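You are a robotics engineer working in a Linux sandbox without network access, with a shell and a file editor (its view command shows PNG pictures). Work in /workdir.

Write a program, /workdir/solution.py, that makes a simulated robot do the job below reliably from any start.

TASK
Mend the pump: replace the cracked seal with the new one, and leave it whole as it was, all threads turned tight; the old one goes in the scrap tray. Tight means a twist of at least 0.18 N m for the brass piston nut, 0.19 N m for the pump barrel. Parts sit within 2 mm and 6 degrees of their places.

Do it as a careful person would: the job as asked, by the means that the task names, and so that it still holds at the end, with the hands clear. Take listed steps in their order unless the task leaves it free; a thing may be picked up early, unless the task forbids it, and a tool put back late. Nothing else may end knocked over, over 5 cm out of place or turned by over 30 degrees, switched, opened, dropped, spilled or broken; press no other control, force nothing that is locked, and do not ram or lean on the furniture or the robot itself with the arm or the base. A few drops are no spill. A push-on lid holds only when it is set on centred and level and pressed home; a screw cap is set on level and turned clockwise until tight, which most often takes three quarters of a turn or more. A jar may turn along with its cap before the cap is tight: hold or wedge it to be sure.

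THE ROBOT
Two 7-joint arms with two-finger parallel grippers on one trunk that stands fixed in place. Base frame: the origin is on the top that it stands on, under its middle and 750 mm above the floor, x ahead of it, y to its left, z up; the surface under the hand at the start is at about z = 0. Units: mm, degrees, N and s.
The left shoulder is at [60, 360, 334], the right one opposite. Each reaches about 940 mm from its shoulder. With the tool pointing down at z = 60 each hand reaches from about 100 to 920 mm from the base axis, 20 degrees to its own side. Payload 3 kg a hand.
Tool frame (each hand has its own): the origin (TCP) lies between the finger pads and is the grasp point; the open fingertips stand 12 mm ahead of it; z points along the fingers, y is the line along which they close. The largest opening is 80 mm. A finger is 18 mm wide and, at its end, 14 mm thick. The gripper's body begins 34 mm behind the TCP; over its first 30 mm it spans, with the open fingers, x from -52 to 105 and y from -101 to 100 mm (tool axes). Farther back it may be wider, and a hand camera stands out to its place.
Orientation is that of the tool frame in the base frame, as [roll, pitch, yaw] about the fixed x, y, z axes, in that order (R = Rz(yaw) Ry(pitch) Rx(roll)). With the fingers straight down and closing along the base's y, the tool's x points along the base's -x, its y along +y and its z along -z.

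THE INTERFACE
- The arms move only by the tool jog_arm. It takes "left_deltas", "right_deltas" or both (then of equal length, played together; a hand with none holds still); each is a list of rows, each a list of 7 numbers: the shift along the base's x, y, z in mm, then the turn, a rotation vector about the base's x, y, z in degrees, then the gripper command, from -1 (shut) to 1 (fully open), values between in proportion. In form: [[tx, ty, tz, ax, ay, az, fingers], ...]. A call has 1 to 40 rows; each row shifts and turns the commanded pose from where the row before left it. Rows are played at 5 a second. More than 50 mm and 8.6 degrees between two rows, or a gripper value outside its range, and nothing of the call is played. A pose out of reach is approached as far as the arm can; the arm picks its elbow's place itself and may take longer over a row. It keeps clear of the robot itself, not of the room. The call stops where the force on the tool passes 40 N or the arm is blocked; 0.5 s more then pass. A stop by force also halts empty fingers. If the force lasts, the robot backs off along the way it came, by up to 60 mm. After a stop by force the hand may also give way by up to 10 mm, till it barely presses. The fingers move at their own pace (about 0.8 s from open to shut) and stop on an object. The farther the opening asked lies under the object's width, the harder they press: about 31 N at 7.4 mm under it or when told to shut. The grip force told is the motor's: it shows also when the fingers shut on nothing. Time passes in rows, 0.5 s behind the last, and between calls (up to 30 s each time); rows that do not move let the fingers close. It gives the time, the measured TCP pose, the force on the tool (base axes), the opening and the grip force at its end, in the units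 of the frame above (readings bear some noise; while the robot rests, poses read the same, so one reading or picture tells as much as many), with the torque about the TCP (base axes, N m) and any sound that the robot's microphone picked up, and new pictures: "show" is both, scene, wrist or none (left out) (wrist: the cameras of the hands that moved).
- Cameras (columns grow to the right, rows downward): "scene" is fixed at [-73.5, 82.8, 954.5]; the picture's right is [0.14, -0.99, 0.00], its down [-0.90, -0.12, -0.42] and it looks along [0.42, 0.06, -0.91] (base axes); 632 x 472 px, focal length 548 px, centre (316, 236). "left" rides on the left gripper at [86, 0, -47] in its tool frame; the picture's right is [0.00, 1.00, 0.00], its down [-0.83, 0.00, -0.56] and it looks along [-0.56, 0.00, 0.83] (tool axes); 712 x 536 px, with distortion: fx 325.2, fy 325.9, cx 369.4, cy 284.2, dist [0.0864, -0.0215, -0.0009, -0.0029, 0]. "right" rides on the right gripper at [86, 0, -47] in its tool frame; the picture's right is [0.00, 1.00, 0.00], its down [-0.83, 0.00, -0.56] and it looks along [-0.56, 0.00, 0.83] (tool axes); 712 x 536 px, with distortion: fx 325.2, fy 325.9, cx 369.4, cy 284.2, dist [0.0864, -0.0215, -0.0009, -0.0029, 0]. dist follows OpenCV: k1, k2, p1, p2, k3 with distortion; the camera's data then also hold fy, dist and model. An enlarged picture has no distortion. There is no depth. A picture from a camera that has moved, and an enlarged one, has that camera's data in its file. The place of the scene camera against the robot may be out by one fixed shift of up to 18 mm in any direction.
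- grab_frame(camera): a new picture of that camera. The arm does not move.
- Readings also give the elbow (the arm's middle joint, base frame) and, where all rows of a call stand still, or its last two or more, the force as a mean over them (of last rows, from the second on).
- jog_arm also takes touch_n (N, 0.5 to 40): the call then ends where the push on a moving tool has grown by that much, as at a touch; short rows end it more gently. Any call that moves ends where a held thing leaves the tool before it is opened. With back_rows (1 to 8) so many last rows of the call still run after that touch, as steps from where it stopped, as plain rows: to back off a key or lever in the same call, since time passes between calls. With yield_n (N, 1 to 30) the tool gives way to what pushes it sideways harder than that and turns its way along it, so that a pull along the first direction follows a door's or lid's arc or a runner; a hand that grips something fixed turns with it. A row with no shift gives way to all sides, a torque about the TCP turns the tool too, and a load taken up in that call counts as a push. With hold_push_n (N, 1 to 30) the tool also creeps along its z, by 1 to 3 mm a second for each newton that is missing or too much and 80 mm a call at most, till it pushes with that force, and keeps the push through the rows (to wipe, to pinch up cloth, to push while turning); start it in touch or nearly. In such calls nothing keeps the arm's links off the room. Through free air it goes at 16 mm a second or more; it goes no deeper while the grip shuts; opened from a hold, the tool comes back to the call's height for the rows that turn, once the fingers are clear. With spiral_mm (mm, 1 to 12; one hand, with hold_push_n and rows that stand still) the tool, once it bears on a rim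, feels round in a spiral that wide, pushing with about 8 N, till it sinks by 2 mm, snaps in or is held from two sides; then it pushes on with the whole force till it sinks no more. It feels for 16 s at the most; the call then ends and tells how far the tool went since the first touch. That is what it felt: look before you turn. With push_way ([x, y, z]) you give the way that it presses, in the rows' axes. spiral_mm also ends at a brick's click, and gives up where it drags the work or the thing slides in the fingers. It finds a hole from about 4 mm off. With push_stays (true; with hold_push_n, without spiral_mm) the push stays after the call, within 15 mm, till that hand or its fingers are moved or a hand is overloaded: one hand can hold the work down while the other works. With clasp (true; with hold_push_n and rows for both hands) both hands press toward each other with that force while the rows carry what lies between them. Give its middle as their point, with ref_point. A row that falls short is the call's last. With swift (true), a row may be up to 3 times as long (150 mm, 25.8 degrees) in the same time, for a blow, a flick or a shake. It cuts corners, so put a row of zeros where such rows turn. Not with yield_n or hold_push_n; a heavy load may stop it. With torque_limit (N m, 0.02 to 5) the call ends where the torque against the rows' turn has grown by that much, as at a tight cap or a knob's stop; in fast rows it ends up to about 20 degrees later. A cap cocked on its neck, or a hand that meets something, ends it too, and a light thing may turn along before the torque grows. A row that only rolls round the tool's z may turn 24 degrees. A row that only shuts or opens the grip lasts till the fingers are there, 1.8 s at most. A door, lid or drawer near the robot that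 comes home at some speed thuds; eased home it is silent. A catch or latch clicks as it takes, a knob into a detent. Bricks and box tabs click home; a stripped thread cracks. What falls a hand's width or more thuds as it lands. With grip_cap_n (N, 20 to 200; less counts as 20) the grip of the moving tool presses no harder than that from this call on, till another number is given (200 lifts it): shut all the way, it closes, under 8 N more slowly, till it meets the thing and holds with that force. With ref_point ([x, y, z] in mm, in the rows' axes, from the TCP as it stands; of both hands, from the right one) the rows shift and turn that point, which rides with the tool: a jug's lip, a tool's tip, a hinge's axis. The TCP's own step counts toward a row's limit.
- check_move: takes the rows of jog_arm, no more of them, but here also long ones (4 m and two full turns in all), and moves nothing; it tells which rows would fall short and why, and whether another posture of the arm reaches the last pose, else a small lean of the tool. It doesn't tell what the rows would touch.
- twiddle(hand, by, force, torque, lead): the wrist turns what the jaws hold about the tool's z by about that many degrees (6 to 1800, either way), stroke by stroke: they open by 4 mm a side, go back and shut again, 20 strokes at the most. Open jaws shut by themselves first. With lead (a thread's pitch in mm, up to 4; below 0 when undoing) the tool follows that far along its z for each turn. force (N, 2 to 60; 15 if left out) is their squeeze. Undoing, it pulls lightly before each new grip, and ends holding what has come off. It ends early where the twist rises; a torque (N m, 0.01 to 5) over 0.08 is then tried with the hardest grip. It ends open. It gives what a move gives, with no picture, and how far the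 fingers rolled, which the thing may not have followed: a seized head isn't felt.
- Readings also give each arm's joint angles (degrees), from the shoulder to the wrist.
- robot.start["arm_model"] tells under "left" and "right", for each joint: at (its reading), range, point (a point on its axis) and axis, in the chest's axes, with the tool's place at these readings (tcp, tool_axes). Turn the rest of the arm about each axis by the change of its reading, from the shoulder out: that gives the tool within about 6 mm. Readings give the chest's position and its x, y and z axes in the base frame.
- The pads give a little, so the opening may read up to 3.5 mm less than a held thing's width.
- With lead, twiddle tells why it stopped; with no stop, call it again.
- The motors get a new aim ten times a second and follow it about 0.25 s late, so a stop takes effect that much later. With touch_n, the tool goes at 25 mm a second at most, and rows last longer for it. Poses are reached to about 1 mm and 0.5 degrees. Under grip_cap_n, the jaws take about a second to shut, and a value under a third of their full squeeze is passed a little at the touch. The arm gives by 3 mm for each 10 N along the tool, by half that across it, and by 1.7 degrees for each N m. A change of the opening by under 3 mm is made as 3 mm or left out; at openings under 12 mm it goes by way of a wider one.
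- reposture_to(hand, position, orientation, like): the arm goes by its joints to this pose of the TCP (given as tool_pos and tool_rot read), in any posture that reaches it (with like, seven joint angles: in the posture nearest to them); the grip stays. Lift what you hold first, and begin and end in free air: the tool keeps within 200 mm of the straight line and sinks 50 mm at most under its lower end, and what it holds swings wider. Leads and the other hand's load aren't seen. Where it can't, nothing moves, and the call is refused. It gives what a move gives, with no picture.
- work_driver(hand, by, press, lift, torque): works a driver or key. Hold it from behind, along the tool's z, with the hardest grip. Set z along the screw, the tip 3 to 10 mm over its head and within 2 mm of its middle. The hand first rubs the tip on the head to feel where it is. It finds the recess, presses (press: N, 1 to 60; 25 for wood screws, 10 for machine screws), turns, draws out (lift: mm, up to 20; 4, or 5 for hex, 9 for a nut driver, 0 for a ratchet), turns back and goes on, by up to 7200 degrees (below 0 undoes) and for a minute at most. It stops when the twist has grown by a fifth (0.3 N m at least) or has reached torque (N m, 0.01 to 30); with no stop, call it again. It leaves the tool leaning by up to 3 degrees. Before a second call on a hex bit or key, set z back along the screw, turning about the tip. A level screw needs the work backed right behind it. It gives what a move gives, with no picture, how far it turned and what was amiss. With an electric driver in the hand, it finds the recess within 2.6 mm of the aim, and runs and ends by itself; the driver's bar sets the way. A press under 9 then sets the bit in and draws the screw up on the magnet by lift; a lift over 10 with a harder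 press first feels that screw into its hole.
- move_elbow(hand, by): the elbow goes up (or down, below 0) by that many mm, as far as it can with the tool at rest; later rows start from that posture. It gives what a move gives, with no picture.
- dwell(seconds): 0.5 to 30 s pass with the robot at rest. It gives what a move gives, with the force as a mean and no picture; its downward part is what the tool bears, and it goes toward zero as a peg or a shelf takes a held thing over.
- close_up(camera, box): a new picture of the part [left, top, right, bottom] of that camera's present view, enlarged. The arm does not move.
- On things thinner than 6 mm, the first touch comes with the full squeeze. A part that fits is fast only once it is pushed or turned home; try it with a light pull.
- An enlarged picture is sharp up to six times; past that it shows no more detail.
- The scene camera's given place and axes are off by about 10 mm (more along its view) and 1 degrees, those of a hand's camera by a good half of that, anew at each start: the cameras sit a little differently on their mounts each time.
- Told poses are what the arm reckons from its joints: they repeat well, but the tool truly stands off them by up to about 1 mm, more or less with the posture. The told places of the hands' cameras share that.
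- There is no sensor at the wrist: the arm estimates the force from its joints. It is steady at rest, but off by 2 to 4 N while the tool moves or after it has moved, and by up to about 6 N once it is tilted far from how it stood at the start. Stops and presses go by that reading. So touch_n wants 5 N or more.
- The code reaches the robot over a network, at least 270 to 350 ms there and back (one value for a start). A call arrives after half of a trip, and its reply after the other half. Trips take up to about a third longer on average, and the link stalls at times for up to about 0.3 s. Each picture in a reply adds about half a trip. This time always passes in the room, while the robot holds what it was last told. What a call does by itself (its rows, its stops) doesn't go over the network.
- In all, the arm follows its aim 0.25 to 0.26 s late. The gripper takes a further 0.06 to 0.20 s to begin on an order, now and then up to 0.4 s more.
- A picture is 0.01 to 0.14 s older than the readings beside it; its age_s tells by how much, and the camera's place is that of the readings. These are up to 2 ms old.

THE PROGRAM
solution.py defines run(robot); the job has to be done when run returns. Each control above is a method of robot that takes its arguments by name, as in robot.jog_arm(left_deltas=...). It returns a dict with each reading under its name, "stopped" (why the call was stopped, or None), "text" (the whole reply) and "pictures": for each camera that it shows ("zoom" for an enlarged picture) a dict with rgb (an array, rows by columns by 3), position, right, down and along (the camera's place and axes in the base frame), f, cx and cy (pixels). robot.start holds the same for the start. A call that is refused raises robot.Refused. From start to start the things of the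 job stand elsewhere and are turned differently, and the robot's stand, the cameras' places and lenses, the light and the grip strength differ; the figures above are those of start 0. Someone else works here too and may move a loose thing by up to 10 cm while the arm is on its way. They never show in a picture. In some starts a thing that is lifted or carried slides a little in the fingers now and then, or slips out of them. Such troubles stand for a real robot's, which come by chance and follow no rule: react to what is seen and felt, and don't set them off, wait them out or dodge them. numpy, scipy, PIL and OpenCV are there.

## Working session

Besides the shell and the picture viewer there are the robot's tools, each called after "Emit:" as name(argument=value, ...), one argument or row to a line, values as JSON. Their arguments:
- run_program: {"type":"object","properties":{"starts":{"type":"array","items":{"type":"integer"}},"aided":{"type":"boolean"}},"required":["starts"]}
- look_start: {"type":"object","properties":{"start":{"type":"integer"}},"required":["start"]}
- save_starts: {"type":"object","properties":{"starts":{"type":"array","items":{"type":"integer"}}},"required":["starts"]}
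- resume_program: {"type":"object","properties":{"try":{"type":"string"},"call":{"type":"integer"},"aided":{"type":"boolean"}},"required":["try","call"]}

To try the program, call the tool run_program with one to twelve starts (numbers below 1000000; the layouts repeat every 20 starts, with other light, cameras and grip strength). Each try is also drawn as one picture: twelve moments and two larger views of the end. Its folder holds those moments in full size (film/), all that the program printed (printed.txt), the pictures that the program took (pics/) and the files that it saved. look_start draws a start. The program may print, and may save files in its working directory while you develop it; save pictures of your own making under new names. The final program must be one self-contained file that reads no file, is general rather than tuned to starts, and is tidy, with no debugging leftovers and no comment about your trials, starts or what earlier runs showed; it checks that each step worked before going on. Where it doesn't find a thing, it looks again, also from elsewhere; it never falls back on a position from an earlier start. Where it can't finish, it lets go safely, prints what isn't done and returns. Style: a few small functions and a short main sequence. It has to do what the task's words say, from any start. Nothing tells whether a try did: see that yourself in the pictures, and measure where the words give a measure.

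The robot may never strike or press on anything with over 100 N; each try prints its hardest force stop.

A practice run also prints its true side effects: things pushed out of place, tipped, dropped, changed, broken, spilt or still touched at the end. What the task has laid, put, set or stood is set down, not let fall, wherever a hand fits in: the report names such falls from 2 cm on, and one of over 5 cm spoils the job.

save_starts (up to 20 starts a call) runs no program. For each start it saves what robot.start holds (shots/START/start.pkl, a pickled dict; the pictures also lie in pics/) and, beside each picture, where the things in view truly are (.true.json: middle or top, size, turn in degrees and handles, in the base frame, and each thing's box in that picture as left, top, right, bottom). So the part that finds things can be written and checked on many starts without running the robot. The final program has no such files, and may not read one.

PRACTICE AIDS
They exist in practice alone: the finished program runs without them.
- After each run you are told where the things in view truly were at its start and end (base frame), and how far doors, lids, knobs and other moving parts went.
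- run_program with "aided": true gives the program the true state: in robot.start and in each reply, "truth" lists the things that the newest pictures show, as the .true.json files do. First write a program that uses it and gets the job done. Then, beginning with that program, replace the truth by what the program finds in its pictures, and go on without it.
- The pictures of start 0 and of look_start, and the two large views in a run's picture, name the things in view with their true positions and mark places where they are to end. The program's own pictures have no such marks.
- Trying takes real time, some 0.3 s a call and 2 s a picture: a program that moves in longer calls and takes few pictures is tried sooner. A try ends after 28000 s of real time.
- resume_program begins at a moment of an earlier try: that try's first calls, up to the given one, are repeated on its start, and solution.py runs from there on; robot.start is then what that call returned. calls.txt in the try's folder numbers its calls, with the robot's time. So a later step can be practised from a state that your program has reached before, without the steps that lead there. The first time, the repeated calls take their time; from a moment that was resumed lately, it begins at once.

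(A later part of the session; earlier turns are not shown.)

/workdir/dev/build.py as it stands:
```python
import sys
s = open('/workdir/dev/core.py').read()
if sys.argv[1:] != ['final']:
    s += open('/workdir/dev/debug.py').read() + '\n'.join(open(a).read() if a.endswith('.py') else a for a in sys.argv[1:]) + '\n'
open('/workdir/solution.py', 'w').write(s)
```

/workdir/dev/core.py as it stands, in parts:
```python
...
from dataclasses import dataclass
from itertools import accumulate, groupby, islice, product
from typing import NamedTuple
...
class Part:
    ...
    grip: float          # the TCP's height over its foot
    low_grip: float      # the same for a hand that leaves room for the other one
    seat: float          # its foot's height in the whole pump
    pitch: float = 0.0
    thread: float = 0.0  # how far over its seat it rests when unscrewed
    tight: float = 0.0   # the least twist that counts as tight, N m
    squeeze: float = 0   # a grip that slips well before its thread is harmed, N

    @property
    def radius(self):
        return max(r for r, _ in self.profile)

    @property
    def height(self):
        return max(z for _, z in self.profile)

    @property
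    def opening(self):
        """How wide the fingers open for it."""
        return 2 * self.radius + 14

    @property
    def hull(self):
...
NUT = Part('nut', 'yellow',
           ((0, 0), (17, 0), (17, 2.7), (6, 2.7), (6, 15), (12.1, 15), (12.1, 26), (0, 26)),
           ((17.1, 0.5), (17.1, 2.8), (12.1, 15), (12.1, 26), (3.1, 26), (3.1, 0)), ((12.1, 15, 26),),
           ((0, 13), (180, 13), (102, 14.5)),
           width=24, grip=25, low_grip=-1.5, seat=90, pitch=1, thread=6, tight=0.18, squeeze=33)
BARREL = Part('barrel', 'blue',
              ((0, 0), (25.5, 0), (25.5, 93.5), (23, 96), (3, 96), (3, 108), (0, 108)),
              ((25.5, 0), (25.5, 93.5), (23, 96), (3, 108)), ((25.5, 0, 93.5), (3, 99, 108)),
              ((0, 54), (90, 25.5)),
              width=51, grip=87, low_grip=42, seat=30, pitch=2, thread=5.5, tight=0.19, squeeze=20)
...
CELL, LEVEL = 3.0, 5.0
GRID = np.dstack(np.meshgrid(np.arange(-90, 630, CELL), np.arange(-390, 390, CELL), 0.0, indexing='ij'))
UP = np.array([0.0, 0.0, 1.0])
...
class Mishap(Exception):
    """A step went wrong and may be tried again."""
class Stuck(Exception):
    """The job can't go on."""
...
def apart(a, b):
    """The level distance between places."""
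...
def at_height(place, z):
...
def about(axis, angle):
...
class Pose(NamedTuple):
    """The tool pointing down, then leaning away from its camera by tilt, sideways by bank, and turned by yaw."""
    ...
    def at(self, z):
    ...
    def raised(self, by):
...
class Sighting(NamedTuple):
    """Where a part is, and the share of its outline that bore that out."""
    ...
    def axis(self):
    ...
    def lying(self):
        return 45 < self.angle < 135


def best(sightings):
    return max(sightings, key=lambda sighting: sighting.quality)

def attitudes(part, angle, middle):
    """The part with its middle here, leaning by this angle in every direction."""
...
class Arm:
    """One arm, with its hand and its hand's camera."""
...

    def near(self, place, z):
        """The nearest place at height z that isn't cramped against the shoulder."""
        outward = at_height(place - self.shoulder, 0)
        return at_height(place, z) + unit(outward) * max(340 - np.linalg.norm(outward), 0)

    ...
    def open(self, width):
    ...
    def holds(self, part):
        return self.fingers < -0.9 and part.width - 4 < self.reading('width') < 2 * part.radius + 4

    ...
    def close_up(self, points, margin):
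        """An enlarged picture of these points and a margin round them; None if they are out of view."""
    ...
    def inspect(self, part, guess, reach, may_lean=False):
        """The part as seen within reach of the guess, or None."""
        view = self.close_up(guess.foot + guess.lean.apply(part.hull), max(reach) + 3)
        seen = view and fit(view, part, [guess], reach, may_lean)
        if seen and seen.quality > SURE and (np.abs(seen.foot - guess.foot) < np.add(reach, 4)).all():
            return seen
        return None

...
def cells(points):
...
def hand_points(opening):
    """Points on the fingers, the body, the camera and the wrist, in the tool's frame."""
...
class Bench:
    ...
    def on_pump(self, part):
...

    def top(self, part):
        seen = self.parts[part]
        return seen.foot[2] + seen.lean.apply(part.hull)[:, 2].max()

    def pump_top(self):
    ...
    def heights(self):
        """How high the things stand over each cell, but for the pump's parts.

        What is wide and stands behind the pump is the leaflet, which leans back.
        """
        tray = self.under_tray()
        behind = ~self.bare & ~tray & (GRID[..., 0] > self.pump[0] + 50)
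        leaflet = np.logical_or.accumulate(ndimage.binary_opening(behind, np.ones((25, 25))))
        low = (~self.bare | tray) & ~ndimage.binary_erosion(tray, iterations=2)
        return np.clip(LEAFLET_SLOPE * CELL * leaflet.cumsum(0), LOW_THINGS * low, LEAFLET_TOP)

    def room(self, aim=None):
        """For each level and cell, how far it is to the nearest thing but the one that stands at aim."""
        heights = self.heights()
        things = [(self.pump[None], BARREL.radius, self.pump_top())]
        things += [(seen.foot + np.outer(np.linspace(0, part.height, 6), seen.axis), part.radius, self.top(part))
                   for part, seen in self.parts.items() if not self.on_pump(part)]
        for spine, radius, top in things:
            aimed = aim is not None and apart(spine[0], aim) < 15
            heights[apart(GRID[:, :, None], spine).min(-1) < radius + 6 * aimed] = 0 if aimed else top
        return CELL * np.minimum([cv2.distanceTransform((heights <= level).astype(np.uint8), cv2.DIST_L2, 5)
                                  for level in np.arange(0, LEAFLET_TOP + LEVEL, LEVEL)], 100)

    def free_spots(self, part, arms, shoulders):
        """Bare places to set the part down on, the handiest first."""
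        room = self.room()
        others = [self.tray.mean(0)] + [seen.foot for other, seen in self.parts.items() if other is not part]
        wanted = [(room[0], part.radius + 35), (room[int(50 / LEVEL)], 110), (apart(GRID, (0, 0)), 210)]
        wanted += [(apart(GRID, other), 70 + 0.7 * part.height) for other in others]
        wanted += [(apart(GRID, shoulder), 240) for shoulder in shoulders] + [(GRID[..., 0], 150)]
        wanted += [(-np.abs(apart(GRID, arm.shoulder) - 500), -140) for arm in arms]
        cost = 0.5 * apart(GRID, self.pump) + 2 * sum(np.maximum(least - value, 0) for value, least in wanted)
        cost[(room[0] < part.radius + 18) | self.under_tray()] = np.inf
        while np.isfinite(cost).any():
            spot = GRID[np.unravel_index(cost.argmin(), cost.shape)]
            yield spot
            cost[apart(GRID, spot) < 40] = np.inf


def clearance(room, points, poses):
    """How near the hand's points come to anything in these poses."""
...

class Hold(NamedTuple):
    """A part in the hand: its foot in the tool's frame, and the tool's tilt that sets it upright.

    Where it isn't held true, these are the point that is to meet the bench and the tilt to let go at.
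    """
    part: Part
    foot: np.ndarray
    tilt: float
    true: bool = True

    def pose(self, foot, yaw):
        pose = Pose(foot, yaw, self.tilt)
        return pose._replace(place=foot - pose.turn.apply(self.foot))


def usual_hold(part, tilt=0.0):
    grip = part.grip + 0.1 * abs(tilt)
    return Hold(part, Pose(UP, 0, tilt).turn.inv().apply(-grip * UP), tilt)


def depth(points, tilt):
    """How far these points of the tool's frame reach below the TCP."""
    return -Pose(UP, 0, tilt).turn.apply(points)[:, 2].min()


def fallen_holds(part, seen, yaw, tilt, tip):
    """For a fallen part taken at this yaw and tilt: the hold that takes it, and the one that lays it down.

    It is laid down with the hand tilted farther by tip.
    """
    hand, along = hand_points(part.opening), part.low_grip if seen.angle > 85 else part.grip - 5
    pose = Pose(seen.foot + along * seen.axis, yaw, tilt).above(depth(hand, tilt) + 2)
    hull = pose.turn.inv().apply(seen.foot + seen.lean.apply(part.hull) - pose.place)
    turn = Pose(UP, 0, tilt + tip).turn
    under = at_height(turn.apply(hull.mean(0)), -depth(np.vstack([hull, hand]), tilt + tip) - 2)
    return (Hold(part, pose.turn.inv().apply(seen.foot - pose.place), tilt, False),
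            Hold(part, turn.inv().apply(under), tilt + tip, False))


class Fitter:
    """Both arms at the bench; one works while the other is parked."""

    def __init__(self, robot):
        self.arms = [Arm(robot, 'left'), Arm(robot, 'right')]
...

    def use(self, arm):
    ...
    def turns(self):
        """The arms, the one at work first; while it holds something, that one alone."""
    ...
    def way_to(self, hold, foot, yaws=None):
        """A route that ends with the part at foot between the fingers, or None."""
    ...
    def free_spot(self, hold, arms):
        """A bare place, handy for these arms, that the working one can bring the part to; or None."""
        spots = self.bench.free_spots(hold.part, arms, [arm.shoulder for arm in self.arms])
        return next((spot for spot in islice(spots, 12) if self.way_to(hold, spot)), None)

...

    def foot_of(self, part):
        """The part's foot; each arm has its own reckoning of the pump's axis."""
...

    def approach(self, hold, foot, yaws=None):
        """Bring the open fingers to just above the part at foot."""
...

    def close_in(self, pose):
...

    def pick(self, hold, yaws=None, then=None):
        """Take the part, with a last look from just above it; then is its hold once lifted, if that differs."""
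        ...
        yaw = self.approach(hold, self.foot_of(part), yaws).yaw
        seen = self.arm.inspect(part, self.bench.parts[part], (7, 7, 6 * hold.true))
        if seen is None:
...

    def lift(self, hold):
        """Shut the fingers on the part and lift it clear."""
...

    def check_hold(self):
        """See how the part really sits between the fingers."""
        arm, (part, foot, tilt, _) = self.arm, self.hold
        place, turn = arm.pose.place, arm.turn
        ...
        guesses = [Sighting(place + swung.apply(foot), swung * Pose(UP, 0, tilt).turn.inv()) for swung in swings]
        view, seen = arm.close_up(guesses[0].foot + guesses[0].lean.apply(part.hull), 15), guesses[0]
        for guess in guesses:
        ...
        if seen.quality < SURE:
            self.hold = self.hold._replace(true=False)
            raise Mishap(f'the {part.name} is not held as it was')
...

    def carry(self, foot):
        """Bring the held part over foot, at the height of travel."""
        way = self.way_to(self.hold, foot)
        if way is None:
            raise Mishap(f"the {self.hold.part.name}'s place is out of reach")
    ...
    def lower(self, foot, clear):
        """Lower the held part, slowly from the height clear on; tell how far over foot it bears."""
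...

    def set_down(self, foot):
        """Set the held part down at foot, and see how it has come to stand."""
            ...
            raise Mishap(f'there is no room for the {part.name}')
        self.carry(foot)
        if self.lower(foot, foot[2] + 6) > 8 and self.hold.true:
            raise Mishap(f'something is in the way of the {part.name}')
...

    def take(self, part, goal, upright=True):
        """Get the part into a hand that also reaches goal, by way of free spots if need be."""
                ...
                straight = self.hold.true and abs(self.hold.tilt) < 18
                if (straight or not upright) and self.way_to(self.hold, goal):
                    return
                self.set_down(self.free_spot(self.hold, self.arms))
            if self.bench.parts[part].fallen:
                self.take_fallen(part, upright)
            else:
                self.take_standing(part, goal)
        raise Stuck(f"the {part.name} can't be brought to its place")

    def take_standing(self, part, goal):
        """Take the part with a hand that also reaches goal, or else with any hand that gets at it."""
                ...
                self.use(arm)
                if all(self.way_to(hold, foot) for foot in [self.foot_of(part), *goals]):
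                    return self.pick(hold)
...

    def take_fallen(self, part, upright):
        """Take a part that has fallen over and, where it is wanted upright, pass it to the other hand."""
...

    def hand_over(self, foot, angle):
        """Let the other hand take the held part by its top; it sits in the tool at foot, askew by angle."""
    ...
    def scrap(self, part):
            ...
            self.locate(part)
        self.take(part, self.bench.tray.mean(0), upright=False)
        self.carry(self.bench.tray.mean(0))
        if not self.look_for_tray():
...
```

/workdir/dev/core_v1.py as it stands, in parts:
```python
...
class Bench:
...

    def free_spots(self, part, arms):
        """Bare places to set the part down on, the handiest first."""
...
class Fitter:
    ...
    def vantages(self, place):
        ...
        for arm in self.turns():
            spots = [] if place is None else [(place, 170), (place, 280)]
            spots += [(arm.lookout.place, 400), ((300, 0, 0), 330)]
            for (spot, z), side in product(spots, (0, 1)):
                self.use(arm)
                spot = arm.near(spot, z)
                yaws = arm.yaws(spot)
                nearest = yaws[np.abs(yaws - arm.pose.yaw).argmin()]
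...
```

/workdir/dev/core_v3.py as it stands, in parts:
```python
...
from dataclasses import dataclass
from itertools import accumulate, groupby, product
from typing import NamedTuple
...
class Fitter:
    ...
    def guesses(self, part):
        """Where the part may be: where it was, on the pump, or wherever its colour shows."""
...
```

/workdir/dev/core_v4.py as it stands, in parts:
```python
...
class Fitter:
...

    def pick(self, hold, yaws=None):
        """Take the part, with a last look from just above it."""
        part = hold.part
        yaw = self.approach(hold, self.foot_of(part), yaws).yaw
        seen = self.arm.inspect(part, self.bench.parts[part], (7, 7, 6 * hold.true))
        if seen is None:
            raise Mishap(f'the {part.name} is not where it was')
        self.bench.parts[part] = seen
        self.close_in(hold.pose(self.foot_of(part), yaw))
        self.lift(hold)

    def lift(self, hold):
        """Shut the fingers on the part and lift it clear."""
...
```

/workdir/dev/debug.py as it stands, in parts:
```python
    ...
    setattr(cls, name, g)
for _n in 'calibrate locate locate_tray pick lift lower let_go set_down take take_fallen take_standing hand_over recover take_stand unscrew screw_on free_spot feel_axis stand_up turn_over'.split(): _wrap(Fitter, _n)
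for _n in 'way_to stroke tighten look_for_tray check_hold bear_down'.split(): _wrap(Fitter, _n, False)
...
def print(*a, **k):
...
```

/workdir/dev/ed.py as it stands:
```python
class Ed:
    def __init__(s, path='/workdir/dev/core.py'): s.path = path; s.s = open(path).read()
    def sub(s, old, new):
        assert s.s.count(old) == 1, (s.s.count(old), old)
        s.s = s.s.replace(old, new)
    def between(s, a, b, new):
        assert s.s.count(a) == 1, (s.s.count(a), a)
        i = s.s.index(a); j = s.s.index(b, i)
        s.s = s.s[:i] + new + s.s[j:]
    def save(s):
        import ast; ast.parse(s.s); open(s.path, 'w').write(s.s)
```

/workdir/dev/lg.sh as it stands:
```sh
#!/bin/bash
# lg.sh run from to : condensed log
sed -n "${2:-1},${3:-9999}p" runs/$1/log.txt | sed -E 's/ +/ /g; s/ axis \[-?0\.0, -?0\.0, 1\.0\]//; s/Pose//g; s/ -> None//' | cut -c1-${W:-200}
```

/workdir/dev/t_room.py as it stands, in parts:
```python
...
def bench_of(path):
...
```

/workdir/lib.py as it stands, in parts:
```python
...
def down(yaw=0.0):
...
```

View /workdir/tmp/a.png

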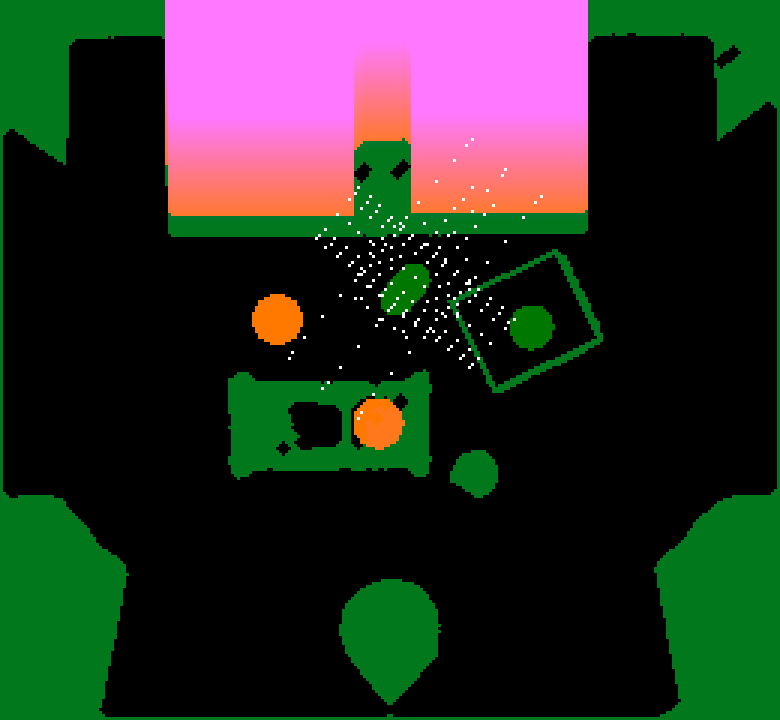

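```bash
cd /workdir && cat > tmp/e1.py <<'E'
import sys; sys.path.insert(0,'dev')
from ed import Ed
e=Ed()
e.sub("behind = ~self.bare & ~tray & (GRID[..., 0] > self.pump[0] + 50)","behind = ndimage.binary_fill_holes(~self.bare & ~tray & (GRID[..., 0] > self.pump[0] + 50))")
e.sub("aimed = aim is not None and apart(spine[0], aim) < 15","aimed = aim is not None and apart(spine, aim).min() < 15")
e.sub("""    def top(self, part):
        seen = self.parts[part]
        return seen.foot[2] + seen.lean.apply(part.hull)[:, 2].max()
""","""    def top(self, part):
        return self.parts[part].hull(part)[:, 2].max()
""")
e.sub("""        return 45 < self.angle < 135
""","""        return 45 < self.angle < 135

    def hull(self, part):
        return self.foot + self.lean.apply(part.hull)
""")
e.sub("self.close_up(guess.foot + guess.lean.apply(part.hull), max(reach) + 3)","self.close_up(guess.hull(part), max(reach) + 3)")
e.sub("arm.close_up(guesses[0].foot + guesses[0].lean.apply(part.hull), 15)","arm.close_up(guesses[0].hull(part), 15)")
e.between("class Hold(NamedTuple):","class Fitter:",'''class Hold(NamedTuple):
    """A part in the hand: its foot in the tool's frame, and the tool's tilt that sets it down.

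    A fallen part is taken at along from its foot; foot then stands for the point on the bench under there.
    """
    part: Part
    foot: np.ndarray
    tilt: float
    upright: bool = True
    along: float = 0.0

    def pose(self, foot, yaw):
        pose = Pose(foot, yaw, self.tilt)
        return pose._replace(place=foot - pose.turn.apply(self.foot))


def usual_hold(part, tilt=0.0):
    grip = part.grip + 0.1 * abs(tilt)
    return Hold(part, Pose(UP, 0, tilt).turn.inv().apply(-grip * UP), tilt)


def fallen_hold(part, seen, along, tilt):
    turn = Pose(UP, 0, tilt).turn
    grip = (seen.foot + along * seen.axis)[2] - seen.hull(part)[:, 2].min()
    least = 2 - turn.apply(hand_points(part.opening))[:, 2].min()
    return Hold(part, turn.inv().apply(-max(grip, least) * UP), tilt, False, along)


def fitting_yaws(hold, seen, spins, usual):
    """The yaws, at these spins from the fallen part's heading, at which the open fingers go round it."""
    yaws = np.degrees(np.arctan2(seen.axis[1], seen.axis[0])) + np.array(spins)
    yaws = usual.mean() + (yaws - usual.mean() + 180) % 360 - 180
    hull = seen.hull(hold.part) - seen.foot - hold.along * seen.axis
    return [yaw for yaw in yaws if usual[0] - 15 < yaw < usual[-1] + 15
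            and np.abs(about('z', -yaw).apply(hull)[:, 1]).max() < hold.part.opening / 2 - 4]


''')
e.s=e.s.replace("hold.true","hold.upright").replace("_replace(true=False)","_replace(upright=False)")
e.sub("def take(self, part, goal, upright=True):","def take(self, part, goal, any_way_up=False):")
e.sub("(straight or not upright)","(straight or any_way_up)")
e.sub("self.take_fallen(part, upright)","self.take_fallen(part, any_way_up)")
e.sub("upright=False)\n        self.carry","any_way_up=True)\n        self.carry")
e.sub("arm, (part, foot, tilt, _) = self.arm, self.hold","arm, (part, foot, tilt, *_) = self.arm, self.hold")
e.between("    def foot_of(self, part):","    def approach(",'''    def foot_for(self, hold):
        """Where the hold's foot lies now; each arm has its own reckoning of the pump's axis."""
        seen = self.bench.parts[hold.part]
        if self.bench.on_pump(hold.part):
            return at_height(self.arm.pump, seen.foot[2])
        return at_height(seen.foot + hold.along * seen.axis, seen.hull(hold.part)[:, 2].min())

''')
e.between("    def pick(self, hold","    def lift(self",'''    def pick(self, hold, yaws=None):
        """Take the part, with a last look from just above it."""
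        part = hold.part
        yaw = self.approach(hold, self.foot_for(hold), yaws).yaw
        seen = self.arm.inspect(part, self.bench.parts[part], (7, 7, 6 * hold.upright))
        if seen is None:
            raise Mishap(f'the {part.name} is not where it was')
        self.bench.parts[part] = seen
        self.close_in(hold.pose(self.foot_for(hold), yaw))
        self.lift(hold)

''')
e.sub("[self.foot_of(part), *goals]","[self.foot_for(hold), *goals]")
e.between("    def take_fallen(self","    def hand_over(",'''    def take_fallen(self, part, any_way_up):
        """Take a part that has fallen over: low down for the other hand to take it upright, or else anyhow."""
        seen, flat, anyhow = self.bench.parts[part], part.height < part.radius, range(0, 360, 15)
        low = [(part.low_grip, tilt, [0]) for tilt in (0, -20, 12) if seen.angle - tilt > 85]
        if seen.angle > 168:
            low.insert(0, (part.low_grip, 0, anyhow))
        other = [(part.height / 2 if seen.angle > 85 else part.grip - 5, tilt, anyhow) for tilt in (0, 25, 45, -20)]
        for grips in (low, other):
            for arm, (along, tilt, spins) in product(self.turns(), grips):
                hold = fallen_hold(part, seen, along, tilt)
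                yaws = fitting_yaws(hold, seen, spins, self.use(arm).yaws(seen.foot))
                way = self.way_to(hold, self.foot_for(hold), yaws)
                if way:
                    self.pick(hold, [way[-1].yaw])
                    if flat and seen.lying:   # set down aslant, it tips onto its foot
                        self.hold = hold._replace(tilt=tilt + 24 * seen.axis @ way[-1].turn.apply((1, 0, 0)))
                    elif grips is low and not any_way_up:
                        self.hand_over(way[-1].turn.inv().apply(seen.foot - way[-1].place), seen.angle - tilt)
                    return
        raise Stuck(f'neither arm reaches the {part.name}')

''')
e.sub("def free_spots(self, part, arms, shoulders):","def free_spots(self, part, space, arms, shoulders):")
e.sub("(room[int(50 / LEVEL)], 110)","(room[int(50 / LEVEL)], space)")
e.sub("spots = self.bench.free_spots(hold.part, arms, [arm.shoulder for arm in self.arms])","spots = self.bench.free_spots(hold.part, 110 if hold.upright else 200, arms, [arm.shoulder for arm in self.arms])")
e.save()
e=Ed('/workdir/dev/debug.py')
e.s=e.s.replace(".true",".upright")
e.save()
E
python3 tmp/e1.py; grep -n "foot_of" dev/core.py; cat > dev/t_fallen.py <<'E'
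from t_room import *
import glob
class A:
    def __init__(s,sign): s.sign=sign; s.shoulder=np.array([60,360.*sign,334])
    bearing=Arm.bearing; yaws=Arm.yaws
arms=[A(1),A(-1)]
def feasible(b,part,seen):
    b.parts[part]=seen; anyhow=range(0,360,15); hp=hand_points(part.opening)
    low=[(part.low_grip,t,[0]) for t in (0,-20,12) if seen.angle-t>85]
    other=[(part.height/2,t,anyhow) for t in (0,25,45,-20)]
    room=b.room(seen.foot)
    for k,grips in enumerate((low,other)):
        for arm,(along,tilt,spins) in product(arms,grips):
            h=fallen_hold(part,seen,along,tilt); foot=at_height(seen.foot+along*seen.axis,0)
            for yaw in fitting_yaws(h,seen,spins,arm.yaws(foot)):
                p=h.pose(foot,yaw)
                if clearance(room,hp,[p,p.raised(30),p.raised(60)])>2: return k
    return 2
seenp=set(); rng=np.random.default_rng(0)
for f in sorted(glob.glob('runs/01[678]_*/state5.pkl'))[::-1]:
    b=bench_of(f); key=tuple((b.pump[:2]/10).round())
    if key in seenp: continue
    seenp.add(key); home=b.parts.pop(NUT).foot; room=b.room()
    spots=list(islice(b.free_spots(NUT,200,arms,[a.shoulder for a in arms]),2))
    r=[]
    while len(r)<10:
        p=home+rng.uniform(-70,70,3)*(1,1,0)
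        if room[0][tuple(cells(p))]>18: r.append(feasible(b,NUT,attitudes(NUT,102,p+14.5*UP)[rng.integers(30)]))
    print(f[5:16],b.pump[:2],'home',home[:2],''.join(map(str,r)),[(s[:2].tolist(),int(room[10][tuple(cells(s))]),''.join(str(feasible(b,NUT,a)) for a in attitudes(NUT,102,s+14.5*UP)[::4])) for s in spots],flush=True)
E
python3 dev/t_fallen.py
```

```text
018_start76 [155.  60.] home [246. 135.] 1211101111 [([264.0, 54.0], 82, '21112111'), ([381.0, -195.0], 114, '00000000')]
018_start66 [255. -40.] home [ 171. -123.] 0101011010 [([339.0, 48.0], 96, '01111111'), ([351.0, 9.0], 80, '01111111')]
018_start61 [356. 110.] home [279. -57.] 0000000010 [([210.0, -33.0], 178, '00000000'), ([282.0, -84.0], 183, '00000000')]
018_start56 [155.  60.] home [249. 129.] 1112211211 [([264.0, 57.0], 84, '21112110'), ([381.0, -195.0], 114, '00000000')]
018_start51 [204.  10.] home [321.  -6.] 2210122221 [([318.0, -12.0], 92, '10101111'), ([294.0, 21.0], 66, '10101111')]
017_start34 [155. -40.] home [261. -96.] 2111221210 [([264.0, -54.0], 86, '21111111'), ([261.0, -96.0], 93, '01101111')]
017_start32 [155. 110.] home [258.  75.] 1211012111 [([381.0, -195.0], 180, '00000000'), ([345.0, -213.0], 201, '00000000')]
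017_start31 [205.  10.] home [321.  -6.] 1221112111 [([321.0, -6.0], 93, '20101111'), ([294.0, 24.0], 64, '10111111')]
017_start29 [205.  60.] home [249. -66.] 1000010000 [([273.0, -69.0], 118, '00000000'), ([291.0, -33.0], 100, '00101101')]
017_start26 [255. -40.] home [ 171. -123.] 0011100100 [([342.0, 30.0], 86, '01121111'), ([264.0, 162.0], 177, '00000000')]
017_start22 [105.  10.] home [210. -27.] 1121112120 [([210.0, -27.0], 86, '11111211'), ([213.0, 15.0], 83, '20112110')]
017_start20 [305. 160.] home [171. 147.] 0000000001 [([366.0, 48.0], 100, '00101010'), ([321.0, 45.0], 92, '11001011')]
016_start30 [305.  60.] home [411. -24.] 1111011100 [([399.0, -72.0], 136, '00000000'), ([411.0, -114.0], 146, '10100001')]
016_start28 [355. 110.] home [225.  75.] 0100010110 [([291.0, -102.0], 199, '00000000'), ([210.0, -33.0], 178, '00000000')]
016_start25 [255. 110.] home [360.  60.] 1011211211 [([375.0, -186.0], 199, '00000000'), ([351.0, -150.0], 181, '00000000')]
```

```bash
cd /workdir && cat > tmp/e1.py <<'E'
import sys; sys.path.insert(0,'dev')
from ed import Ed
e=Ed()
e.sub("def free_spots(self, part, space, arms, shoulders):","def free_spots(self, part, arms, shoulders):")
e.sub("[(room[0], part.radius + 35), (room[int(50 / LEVEL)], space), (apart(GRID, (0, 0)), 210)]","[(room[0], part.radius + 35), (4 * room[int(50 / LEVEL)], 4 * 125), (apart(GRID, (0, 0)), 210)]")
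e.sub("free_spots(hold.part, 110 if hold.upright else 200, arms,","free_spots(hold.part, arms,")
e.sub("< hold.part.opening / 2 - 4]","< hold.part.opening / 2 - 2]")
e.save()
s=open('dev/t_fallen.py').read()
s=s[:s.index('seenp=set()')]+'''seenp=set(); rng=np.random.default_rng(0)
sh=[a.shoulder for a in arms]
for f in sorted(glob.glob('runs/01[678]_*/state1.pkl'))[::-1]:
    b=bench_of(f); key=int(f.split('start')[1].split('/')[0])%20
    if key in seenp: continue
    seenp.add(key); main=min(arms,key=lambda arm: abs(apart(arm.shoulder,b.pump)-480))
    out=[]
    for part in (BARREL,NUT):
        b.parts.pop(part); room=b.room(); s=next(b.free_spots(part,[main],sh)); b.parts[part]=Sighting(s); out.append((s[:2].astype(int).tolist(),int(room[10][tuple(cells(s))]),int(apart(s,main.shoulder))))
    home=b.parts.pop(NUT).foot; room=b.room()
    s=next(b.free_spots(NUT,arms,sh))
    r=[]
    while len(r)<12:
        p=at_height(home+rng.uniform()*(b.pump-home),0)+rng.uniform(-50,50,3)*(1,1,0)
        if room[0][tuple(cells(p))]>18: r.append(feasible(b,NUT,attitudes(NUT,102,p+14.5*UP)[rng.integers(30)]))
    print(key,b.pump[:2],main.sign,out,''.join(map(str,r)),s[:2],int(room[10][tuple(cells(s))]),''.join(str(feasible(b,NUT,a)) for a in attitudes(NUT,102,s+14.5*UP)[::4]),flush=True)
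'''
open('dev/t_fallen.py','w').write(s)
E
python3 tmp/e1.py; python3 dev/t_fallen.py
```

```text
16 [155.  60.] -1 [([387, -207], 126, 361), ([234, -66], 123, 341)] 000000110020 [234. -66.] 123 00000000
11 [205.  10.] -1 [([294, 207], 126, 613), ([420, -327], 126, 361)] 201111011111 [315.  81.] 104 11010011
6 [255. -40.] 1 [([285, -204], 126, 607), ([138, -135], 125, 501)] 001111100100 [315. 162.] 125 00000000
1 [356. 110.] -1 [([219, 177], 125, 560), ([279, -57], 156, 373)] 010110000111 [279. -57.] 156 00000000
5 [255. 110.] -1 [([441, -126], 125, 447), ([210, -36], 130, 357)] 000010100010 [210. -36.] 130 00000100
0 [305. 160.] -1 [([228, -42], 191, 359), ([159, 138], 125, 507)] 100011011101 [ 375. -183.] 126 00000000
13 [254.  60.] -1 [([225, -84], 124, 321), ([150, 168], 124, 535)] 001111010110 [ 477. -159.] 126 01000000
10 [305.  60.] -1 [([189, 156], 125, 531), ([399, -57], 125, 454)] 111101011010 [399. -57.] 125 00000000
14 [155. -40.] 1 [([408, 261], 126, 361), ([240, 60], 105, 349)] 010111110212 [240.  60.] 105 01100010
12 [155. 110.] -1 [([345, -138], 126, 361), ([246, 210], 108, 599)] 110101000112 [249.  45.] 89 22222222
9 [205.  60.] -1 [([285, 240], 126, 640), ([255, -81], 125, 340)] 000111101000 [255. -81.] 125 00000000
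4 [355. 110.] -1 [([213, 156], 125, 538), ([378, -36], 125, 453)] 100121112100 [378. -36.] 125 00000000
2 [105.  10.] -1 [([390, -243], 126, 350), ([159, 195], 126, 563)] 000101111100 [ 180. -120.] 123 00000000
18 [355. 110.] -1 [([210, 141], 125, 522), ([303, -30], 125, 409)] 001020100010 [303. -30.] 125 00000000
8 [355. 110.] -1 [([210, 141], 125, 522), ([249, -3], 126, 403)] 100001110100 [249.  -3.] 126 00000000
7 [355. 110.] -1 [([210, 138], 125, 520), ([315, -84], 176, 375)] 011001100110 [315. -84.] 176 00000000
```

```bash
cd /workdir && cat > tmp/e1.py <<'E'
import sys; sys.path.insert(0,'dev')
from ed import Ed
e=Ed()
e.between("        wanted = [(room[0]","        cost[(room[0] <",'''        x, y = GRID[..., 0], GRID[..., 1]
        lacks = [part.radius + 35 - room[0], 4 * (120 - room[int(50 / LEVEL)]),
                 150 - x, 3 * (np.abs(y) - 220), 210 - np.hypot(x, y)]
        lacks += [70 + 0.7 * part.height - apart(GRID, other) for other in others]
        lacks += [240 - apart(GRID, shoulder) for shoulder in shoulders]
        lacks += [np.abs(apart(GRID, arm.shoulder) - 500) - 140 for arm in arms]
        cost = apart(GRID, self.pump) + 4 * np.maximum(lacks, 0).sum(0)
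''')
e.save()
E
python3 tmp/e1.py; python3 dev/t_fallen.py; python3 dev/build.py "RESUME={398.8:('017_start31',5),339.1:('018_start71',2),458.8:('018_start45',6,33)}" "STOP_AFTER=True"
```

```text
16 [155.  60.] -1 [([384, -201], 120, 360), ([237, -60], 120, 348)] 000001110020 [237. -60.] 120 00000000
11 [205.  10.] -1 [([300, 120], 119, 536), ([186, 210], 119, 583)] 001021000110 [321. -12.] 95 10101110
6 [255. -40.] 1 [([291, -207], 120, 612), ([144, -135], 120, 502)] 010001000100 [318. 162.] 122 00000000
1 [356. 110.] -1 [([237, 195], 120, 582), ([279, -57], 156, 373)] 001011011000 [279. -57.] 156 00000000
5 [255. 110.] -1 [([441, -123], 122, 448), ([210, -36], 130, 357)] 112211012001 [210. -36.] 130 00000100
0 [305. 160.] -1 [([228, -42], 191, 359), ([165, 132], 120, 503)] 100011000000 [354.  33.] 111 10011011
13 [254.  60.] -1 [([228, -84], 124, 323), ([150, 162], 119, 529)] 101010000000 [ 477. -153.] 120 00000000
10 [305.  60.] -1 [([186, 144], 120, 519), ([405, -45], 119, 467)] 101001011201 [405. -45.] 119 00000000
14 [155. -40.] 1 [([240, 63], 105, 347), ([117, -177], 119, 540)] 101110101110 [264. -57.] 87 11111110
12 [155. 110.] -1 [([339, -132], 120, 360), ([246, 210], 108, 599)] 212210111201 [249.  45.] 89 22222222
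9 [205.  60.] -1 [([390, -213], 120, 361), ([252, -78], 121, 341)] 000020010101 [252. -78.] 121 00000000
4 [355. 110.] -1 [([246, 207], 119, 596), ([384, -30], 120, 462)] 210010001001 [384. -30.] 120 00000000
2 [105.  10.] -1 [([183, -114], 120, 275), ([165, 192], 120, 561)] 101001111110 [213.   9.] 84 10111110
18 [355. 110.] -1 [([216, 153], 121, 536), ([306, -27], 121, 414)] 100000100000 [306. -27.] 121 00100000
8 [355. 110.] -1 [([210, 126], 122, 508), ([255, -12], 121, 398)] 020101000110 [255. -12.] 121 00000000
7 [355. 110.] -1 [([210, 120], 121, 502), ([315, -84], 176, 375)] 200001100110 [315. -84.] 176 00000000
```

Emit:
resume_program(
  try="017_start31",
  call=255,
  aided=true,
)

```text
start 31: the program ran to its end; ended at 841 s after 242 calls; force stops 1, the hardest at 40 N; side effects: none; picture: runs/023_start31/film.png
truly, at the start (base frame, mm): new seal middle [155.0, -87.0, 7.0], turned 73.0 degrees; pump barrel middle [205.0, 10.0, 84.0], turned -90.0 degrees; scrap tray top [304.0, -139.0, 4.0], turned -64.0 degrees; pump leaflet middle [489.0, 10.0, 133.0], turned -90.0 degrees; scrap tray middle [304.0, -139.0, 13.0], turned -64.0 degrees
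truly, at the end (base frame, mm): new seal middle [205.0, 10.0, 94.0], turned 75.0 degrees; brass piston nut middle [205.0, 10.0, 103.0], turned -60.0 degrees; pump barrel middle [308.0, 112.0, 54.0], turned 88.0 degrees; cracked seal middle [301.0, -143.0, 11.0], turned 91.0 degrees; scrap tray top [304.0, -139.0, 4.0], turned -64.0 degrees; cream gear wheel middle [275.0, -585.0, 5.0], turned -90.0 degrees; bell leaflet middle [489.0, -720.0, 133.0], turned -90.0 degrees; red thumb lever middle [190.0, -522.0, 8.0], turned -76.0 degrees
Once more: the fingers missed the nut
Once more: stopped in row 4 (left hand): the held thing left the tool; the commanded pose is now the measured one
Once more: stopped in row 22 (right hand): the force on the tool passed its limit at 40 N (the readings are from after the stop); the commanded pose is now the measured one
clock 841, calls 242, checks 77, step 7
```

```bash
cd /workdir && W=200 dev/lg.sh 023_start31 6 190 | grep -v "fit nut guess .* q0.[0-5]" | grep -v "way_to.*) | at\|stroke\|locate\|free_spot\|  lower\|bear_down\|force on the tool changed" | sed -E 's/\| at.*( w [0-9.]+).*/\1/; s/guess \[[^]]*\]//' | head -90
```

```text
 0.0 #0 ==== STEP 5 put_on (nut)
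 401.6 #6 fit nut  Seen([348.9 -24.7 17.2] axis [-0.75, 0.62, -0.21] q0.67) err [0.1 0.4 0.5] tilt 102 yaw 82.0
 401.6 #6 take (nut [205.1 10.2 90. ])
 401.6 #6 take_fallen (nut False)
 412.9 #9 pick (Hold(nut [ 0. 0. 14.5] 0.0 F) (5.41))
 420.6 #13 fit nut  Seen([348.9 -24. 17.2] axis [-0.76, 0.61, -0.21] q0.76) err [-0. 0.9 0.5] tilt 102 yaw 82.0
 425.4 #15 lift (Hold(nut [ 0. 0. 14.5] 0.0 F))
 428.7 #18 set_down ([321. -9. 0.])
 432.9 #20 lower ([321. -9. 0.] 6.00)
 437.9 #23 lower -> 0.86  w 37.7
 437.9 #23 let_go ([321. -9. 0.])
 444.4 #29 fit nut  Seen([322.1 -21.5 17.2] axis [0.03, 0.98, -0.21] q0.70) err [-0.4 0.2 0.5] tilt 102 yaw 30.0
 444.4 #29 take_fallen (nut False)
 454.5 #32 pick (Hold(nut [ 0. 0. 14.5] 0.0 F) (43.03))
 461.5 #36 fit nut  Seen([321.7 -22.6 17.2] axis [0.04, 0.98, -0.21] q0.73) err [-0.8 -0.9 0.5] tilt 102 yaw 30.0
 466.3 #38 lift (Hold(nut [ 0. 0. 14.5] 0.0 F))
 467.7 #39 PRINT Once more: the fingers missed the nut
 467.7 #39 recover ()
 481.4 #45 fit nut  Seen([320.7 -21.6 17.2] axis [0.03, 0.98, -0.21] q0.74) err [-0.9 -0.9 0.5] tilt 102 yaw 30.0
 481.4 #45 take (nut [205.1 10.2 90. ])
 481.4 #45 take_fallen (nut False)
 489.8 #48 pick (Hold(nut [ 0. 0. 14.5] 0.0 F) (-46.64))
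 496.1 #52 fit nut  Seen([321.4 -20.1 17.2] axis [0.0, 0.98, -0.21] q0.80) err [-0.6 0.6 0.5] tilt 102 yaw 30.0
 500.9 #54 lift (Hold(nut [ 0. 0. 14.5] 0.0 F))
 504.4 #57 set_down ([321. -9. 0.])
 507.6 #59 lower ([321. -9. 0.] 6.00)
 512.5 #62 lower -> 0.28  w 37.7
 512.5 #62 let_go ([321. -9. 0.])
 519.0 #68 fit nut  Seen([322.6 -21. 17.2] axis [0.01, 0.98, -0.21] q0.67) err [-0.2 0.7 0.5] tilt 102 yaw 31.0
 519.0 #68 take_fallen (nut False)
 529.3 #71 pick (Hold(nut [ 0. 0. 14.5] 0.0 F) (134.29))
 536.0 #75 fit nut  Seen([323.5 -22. 17.2] axis [0.01, 0.98, -0.21] q0.70) err [ 0.6 -0.3 0.5] tilt 102 yaw 31.0
 540.7 #77 lift (Hold(nut [ 0. 0. 14.5] 0.0 F))
 544.0 #80 set_down ([321. -9. 0.])
 546.9 #82 lower ([321. -9. 0.] 6.00)
 551.8 #85 lower -> -0.43  w 37.7
 551.8 #85 let_go ([321. -9. 0.])
 558.3 #92 fit nut  Seen([321.8 -20.4 17.2] axis [0.06, 0.98, -0.21] q0.72) err [ 0.5 -0.7 0.5] tilt 102 yaw 29.0
 558.3 #92 take_fallen (nut False)
 568.8 #95 pick (Hold(nut [ 0. 0. 14.5] 0.0 F) (-33.31))
 575.1 #99 fit nut  Seen([321.2 -19. 17.2] axis [0.04, 0.98, -0.21] q0.74) err [-0.3 0.7 0.5] tilt 102 yaw 29.0
 579.8 #101 lift (Hold(nut [ 0. 0. 14.5] 0.0 F))
 583.1 #104 set_down ([321. -9. 0.])
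 586.1 #106 lower ([321. -9. 0.] 6.00)
 588.3 #107 >> stopped in row 4 (left hand): the held thing left the tool; the commanded pose is now the measured one
 588.3 #107 :: stopped in row 4 (left hand): the held thing left the tool; [321.6 -9.5 28.6] [ 0.8 -1.5 1.6] [0.25, 0.19, 0.0] [ 59 23 -3 144 5 13 6]
 588.3 #107 PRINT Once more: stopped in row 4 (left hand): the held thing left the tool; the commanded pose is now the measured one
 588.3 #107 recover ()
 597.3 #109 take (nut [205.1 10.2 90. ])
 597.3 #110 set_down ([321. -9. 0.])
 599.9 #112 lower ([321. -9. 0.] 6.00)
 604.0 #115 lower -> 13.87  w 26.5
 604.0 #115 let_go ([321. -9. 0.])
 610.6 #121 fit nut  Seen([306.4 -14.6 17.2] axis [0.67, 0.71, -0.21] q0.75) err [-0.8 0.6 0.5] tilt 102 yaw -12.0
 610.6 #121 take_fallen (nut False)
 621.1 #124 pick (Hold(nut [-3.6 0. 17.2] 12.0 F) (46.49))
 627.1 #128 fit nut  Seen([306.2 -15.9 17.2] axis [0.66, 0.72, -0.21] q0.67) err [-1.2 -0.6 0.5] tilt 102 yaw -12.0
 631.8 #130 lift (Hold(nut [-3.6 0. 17.2] 12.0 F))
 635.6 #132 hand_over ([-1.5 0. -0. ] 90.00)
 668.5 #146 fit nut  Seen([204.3 10.3 122.6] axis [0.01, 0.02, 1.0] q0.77) err [ 0.4 -0.5 -1.4] tilt 0 yaw -65.0
 668.5 #146 check_hold ()  w 24.4
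 668.5 #146 lower ([204.9 10.5 96. ] 103)
 674.1 #149 lower -> -0.58  w 24.4
 674.1 #149 let_go ([204.9 10.5 96. ])
 680.2 #154 fit nut  Seen([204.6 12.1 97.2] q0.80) err [-0.4 2.1 1.2] tilt 0 yaw -65.0
 680.2 #154 screw_on (nut)
 680.2 #154 take_stand (nut)
 706.7 #182 take_stand -> (-2.36 249.64)  w 48.1
 771.2 #191 >> stopped in row 22 (right hand): the force on the tool passed its limit at 40 N (the readings are from after the stop); the commanded pose is now the measured one
 771.2 #191 :: stopped in row 22 (right hand): the force on the tool passed [205.4 9.3 115.2] [-0.6 -0.7 1.4] [0.09, -0.19, 0.34] [-22 -21 99 154 44 30 -80]
 771.2 #191 PRINT Once more: stopped in row 22 (right hand): the force on the tool passed its limit at 40 N (the readings are from after the stop); the commanded pose is now the measured one
```

```bash
cd /workdir && cat > tmp/e1.py <<'E'
import sys; sys.path.insert(0,'dev')
from ed import Ed
e=Ed()
e.sub('''    def near(self, place, z):''','''    def wound(self, yaws, place):
        """Those of the yaws that the wrist can take over this place, each wound as it takes it."""
        middle = self.yaws(place).mean()
        offsets = (np.subtract(yaws, middle) + 180) % 360 - 180
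        return list(middle + offsets[np.abs(offsets) < 145])

    def near(self, place, z):''')
e.sub("< 2 * part.radius + 4","< 2 * part.radius + 8")
e.sub("""    @property
    def fallen(self):""","""    @property
    def heading(self):
        \"\"\"Which way it leans.\"\"\"
        return np.degrees(np.arctan2(self.axis[1], self.axis[0]))

    @property
    def fallen(self):""")
e.between("def fitting_yaws(","class Fitter:",'''def fitting_yaws(hold, seen, spins):
    """The yaws, at these spins from the fallen part's heading, at which the open fingers go round it."""
    hull = seen.hull(hold.part) - seen.foot - hold.along * seen.axis
    return [yaw for yaw in seen.heading + np.array(spins)
            if np.abs(about('z', -yaw).apply(hull)[:, 1]).max() < hold.part.opening / 2 - 2]


''')
e.sub('''        spots = self.bench.free_spots(hold.part, arms, [arm.shoulder for arm in self.arms])
        return next((spot for spot in islice(spots, 12) if self.way_to(hold, spot)), None)
''','''        return next((spot for spot in self.bench.free_spots(hold.part, arms) if self.way_to(hold, spot)), None)
''')
e.sub("def free_spots(self, part, arms, shoulders):","def free_spots(self, part, arms):")
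e.sub("""        lacks += [240 - apart(GRID, shoulder) for shoulder in shoulders]
""","""        lacks += [240 - apart(np.abs(GRID), np.abs(arms[0].shoulder))]
""")
e.sub("""        while np.isfinite(cost).any():
            spot = GRID[np.unravel_index(cost.argmin(), cost.shape)]
            yield spot
            cost[apart(GRID, spot) < 40] = np.inf
""","""        spots = []
        while len(spots) < 12 and np.isfinite(cost).any():
            spots.append(GRID[np.unravel_index(cost.argmin(), cost.shape)])
            cost[apart(GRID, spots[-1]) < 40] = np.inf
        return spots
""")
e.sub("groupby, islice, product","groupby, product")
e.sub("""    def carry(self, foot):
        \"\"\"Bring the held part over foot, at the height of travel.\"\"\"
        way = self.way_to(self.hold, foot)
""","""    def carry(self, foot, yaws=None):
        \"\"\"Bring the held part over foot, at the height of travel.\"\"\"
        way = self.way_to(self.hold, foot, yaws)
""")
e.sub("def set_down(self, foot):","def set_down(self, foot, yaws=None):")
e.sub("""        self.carry(foot)
        if self.lower(foot, foot[2] + 6)""","""        self.carry(foot, yaws)
        if self.lower(foot, foot[2] + 6)""")
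e.between("            if self.bench.parts[part].fallen:\n                self.take_fallen","        raise Stuck(f\"the {part.name} can't be brought",'''            if not self.bench.parts[part].fallen:
                self.take_standing(part, goal)
            elif any_way_up:
                self.take_anyhow(part)
            elif not self.stand_up(part):
                self.lay_handy(self.take_anyhow(part))
''')
e.between("    def take_fallen(self","    def hand_over(",'''    def take_fallen(self, part, along, grips):
        """Take the part where it lies by the first grip, a tilt and some spins, that has room; give the pose."""
        seen = self.bench.parts[part]
        for arm, (tilt, spins) in product(self.turns(), grips):
            hold = fallen_hold(part, seen, along, tilt)
            yaws = self.use(arm).wound(fitting_yaws(hold, seen, spins), seen.foot)
            if way := self.way_to(hold, self.foot_for(hold), yaws):
                self.pick(hold, [way[-1].yaw])
                return way[-1]
        return None

    def take_anyhow(self, part):
        """Take the fallen part, squarely if it can be; give the hand's spin from its heading."""
        seen = self.bench.parts[part]
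        along = part.height / 2 if seen.angle > 85 else part.grip - 5
        for spins in (np.add.outer(range(0, 360, 90), (-12, 0, 12)).ravel(), range(0, 360, 15)):
            if pose := self.take_fallen(part, along, [(tilt, spins) for tilt in (0, 25, 45, -20)]):
                return pose.yaw - seen.heading
        raise Stuck(f'neither arm gets at the {part.name}')

    def lay_handy(self, spin):
        """Lay the held part down with room for this hand to take it again, turned back by spin."""
        arm, hold = self.arm, self.hold
        for spot in self.bench.free_spots(hold.part, [arm]):
            headings = [yaw for yaw in arm.yaws(spot) if arm.wound([yaw + spin], spot)]
            again = self.way_to(hold._replace(tilt=0), spot, headings)
            if again and self.way_to(hold, spot, yaws := arm.wound([again[-1].yaw + spin], spot)):
                return self.set_down(spot, yaws)
        return None

    def stand_up(self, part):
        """Take the fallen part near its foot and turn it upright; tell whether there was room for that."""
        seen = self.bench.parts[part]
        grips = [(0, range(0, 360, 15))] if seen.angle > 168 else []
        grips += [(tilt, [0]) for tilt in (0, -20, 12) if seen.angle - tilt > 85]
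        pose = self.take_fallen(part, part.low_grip, grips)
        if pose and seen.lying and part.height < part.radius:
            self.hold = self.hold._replace(tilt=pose.tilt - 24)   # set down aslant, it tips onto its foot
        elif pose:
            self.hand_over(pose.turn.inv().apply(seen.foot - pose.place), seen.angle - pose.tilt)
        return bool(pose)

''')
e.save()
e=Ed('/workdir/dev/debug.py')
e.sub("take take_fallen","take take_anyhow lay_handy take_fallen")
e.save()
E
python3 tmp/e1.py; python3 dev/build.py "RESUME={398.8:('017_start31',5),339.1:('018_start71',2),458.8:('018_start45',6,33)}" "STOP_AFTER=True" "Fitter.screw_on=lambda *a: None"
cat > dev/brief.sh <<'E'
#!/bin/bash
W=220 dev/lg.sh $1 | grep -v "fit .* guess .* q0.[0-5]" | grep -v "way_to\|stroke\|locate\|free_spot\|  lower\|bear_down\|force on the tool changed\|#0 PRINT" | sed -E 's/\| at.*( w [0-9.]+).*/\1/; s/guess \[[^]]*\]//' | sed -n "${2:-1},${3:-80}p"
E
chmod +x dev/brief.sh
```

```text
(no output)
```

Emit:
resume_program(
  try="017_start31",
  call=255,
  aided=true,
)

```text
start 31: the program ran to its end; ended at 517 s after 65 calls; force stops 0; side effects: none; picture: runs/024_start31/film.png
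truly, at the start (base frame, mm): new seal middle [155.0, -87.0, 7.0], turned 73.0 degrees; pump barrel middle [205.0, 10.0, 84.0], turned -90.0 degrees; scrap tray top [304.0, -139.0, 4.0], turned -64.0 degrees; pump leaflet middle [489.0, 10.0, 133.0], turned -90.0 degrees; scrap tray middle [304.0, -139.0, 13.0], turned -64.0 degrees
truly, at the end (base frame, mm): new seal middle [205.0, 10.0, 94.0], turned 75.0 degrees; brass piston nut middle [205.0, 10.0, 109.0], turned 104.0 degrees; pump barrel middle [308.0, 112.0, 54.0], turned 88.0 degrees; cracked seal middle [301.0, -143.0, 11.0], turned 91.0 degrees; scrap tray top [304.0, -139.0, 4.0], turned -64.0 degrees; cream gear wheel middle [275.0, -585.0, 5.0], turned -90.0 degrees; bell leaflet middle [489.0, -720.0, 133.0], turned -90.0 degrees; red thumb lever middle [190.0, -522.0, 8.0], turned -76.0 degrees
clock 516, calls 65, checks 12, step 7
```

Emit:
resume_program(
  try="018_start45",
  call=298,
  aided=true,
)

```text
start 45: the program ran to its end; ended at 628 s after 78 calls; force stops 0; side effects: none; picture: runs/025_start45/film.png
truly, at the start (base frame, mm): new seal middle [195.0, 37.0, 7.0], turned -64.0 degrees; pump barrel middle [255.0, 110.0, 84.0], turned -90.0 degrees; scrap tray top [322.0, -37.0, 4.0], turned 168.0 degrees; pump leaflet middle [527.0, 202.0, 133.0], turned -91.0 degrees; scrap tray middle [322.0, -37.0, 13.0], turned 168.0 degrees
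truly, at the end (base frame, mm): new seal middle [212.0, -33.0, 7.0], turned 34.0 degrees; brass piston nut middle [362.0, 60.0, 13.0], turned 162.0 degrees; pump barrel middle [255.0, 110.0, 89.0], turned -18.0 degrees; scrap tray top [322.0, -37.0, 4.0], turned 168.0 degrees; bell leaflet middle [539.0, -620.0, 133.0], turned -90.0 degrees; cream gear wheel middle [325.0, -485.0, 5.0], turned -90.0 degrees; red thumb lever middle [240.0, -422.0, 8.0], turned -76.0 degrees
Once more: the barrel does not go on
clock 628, calls 78, checks 14, step 7
```

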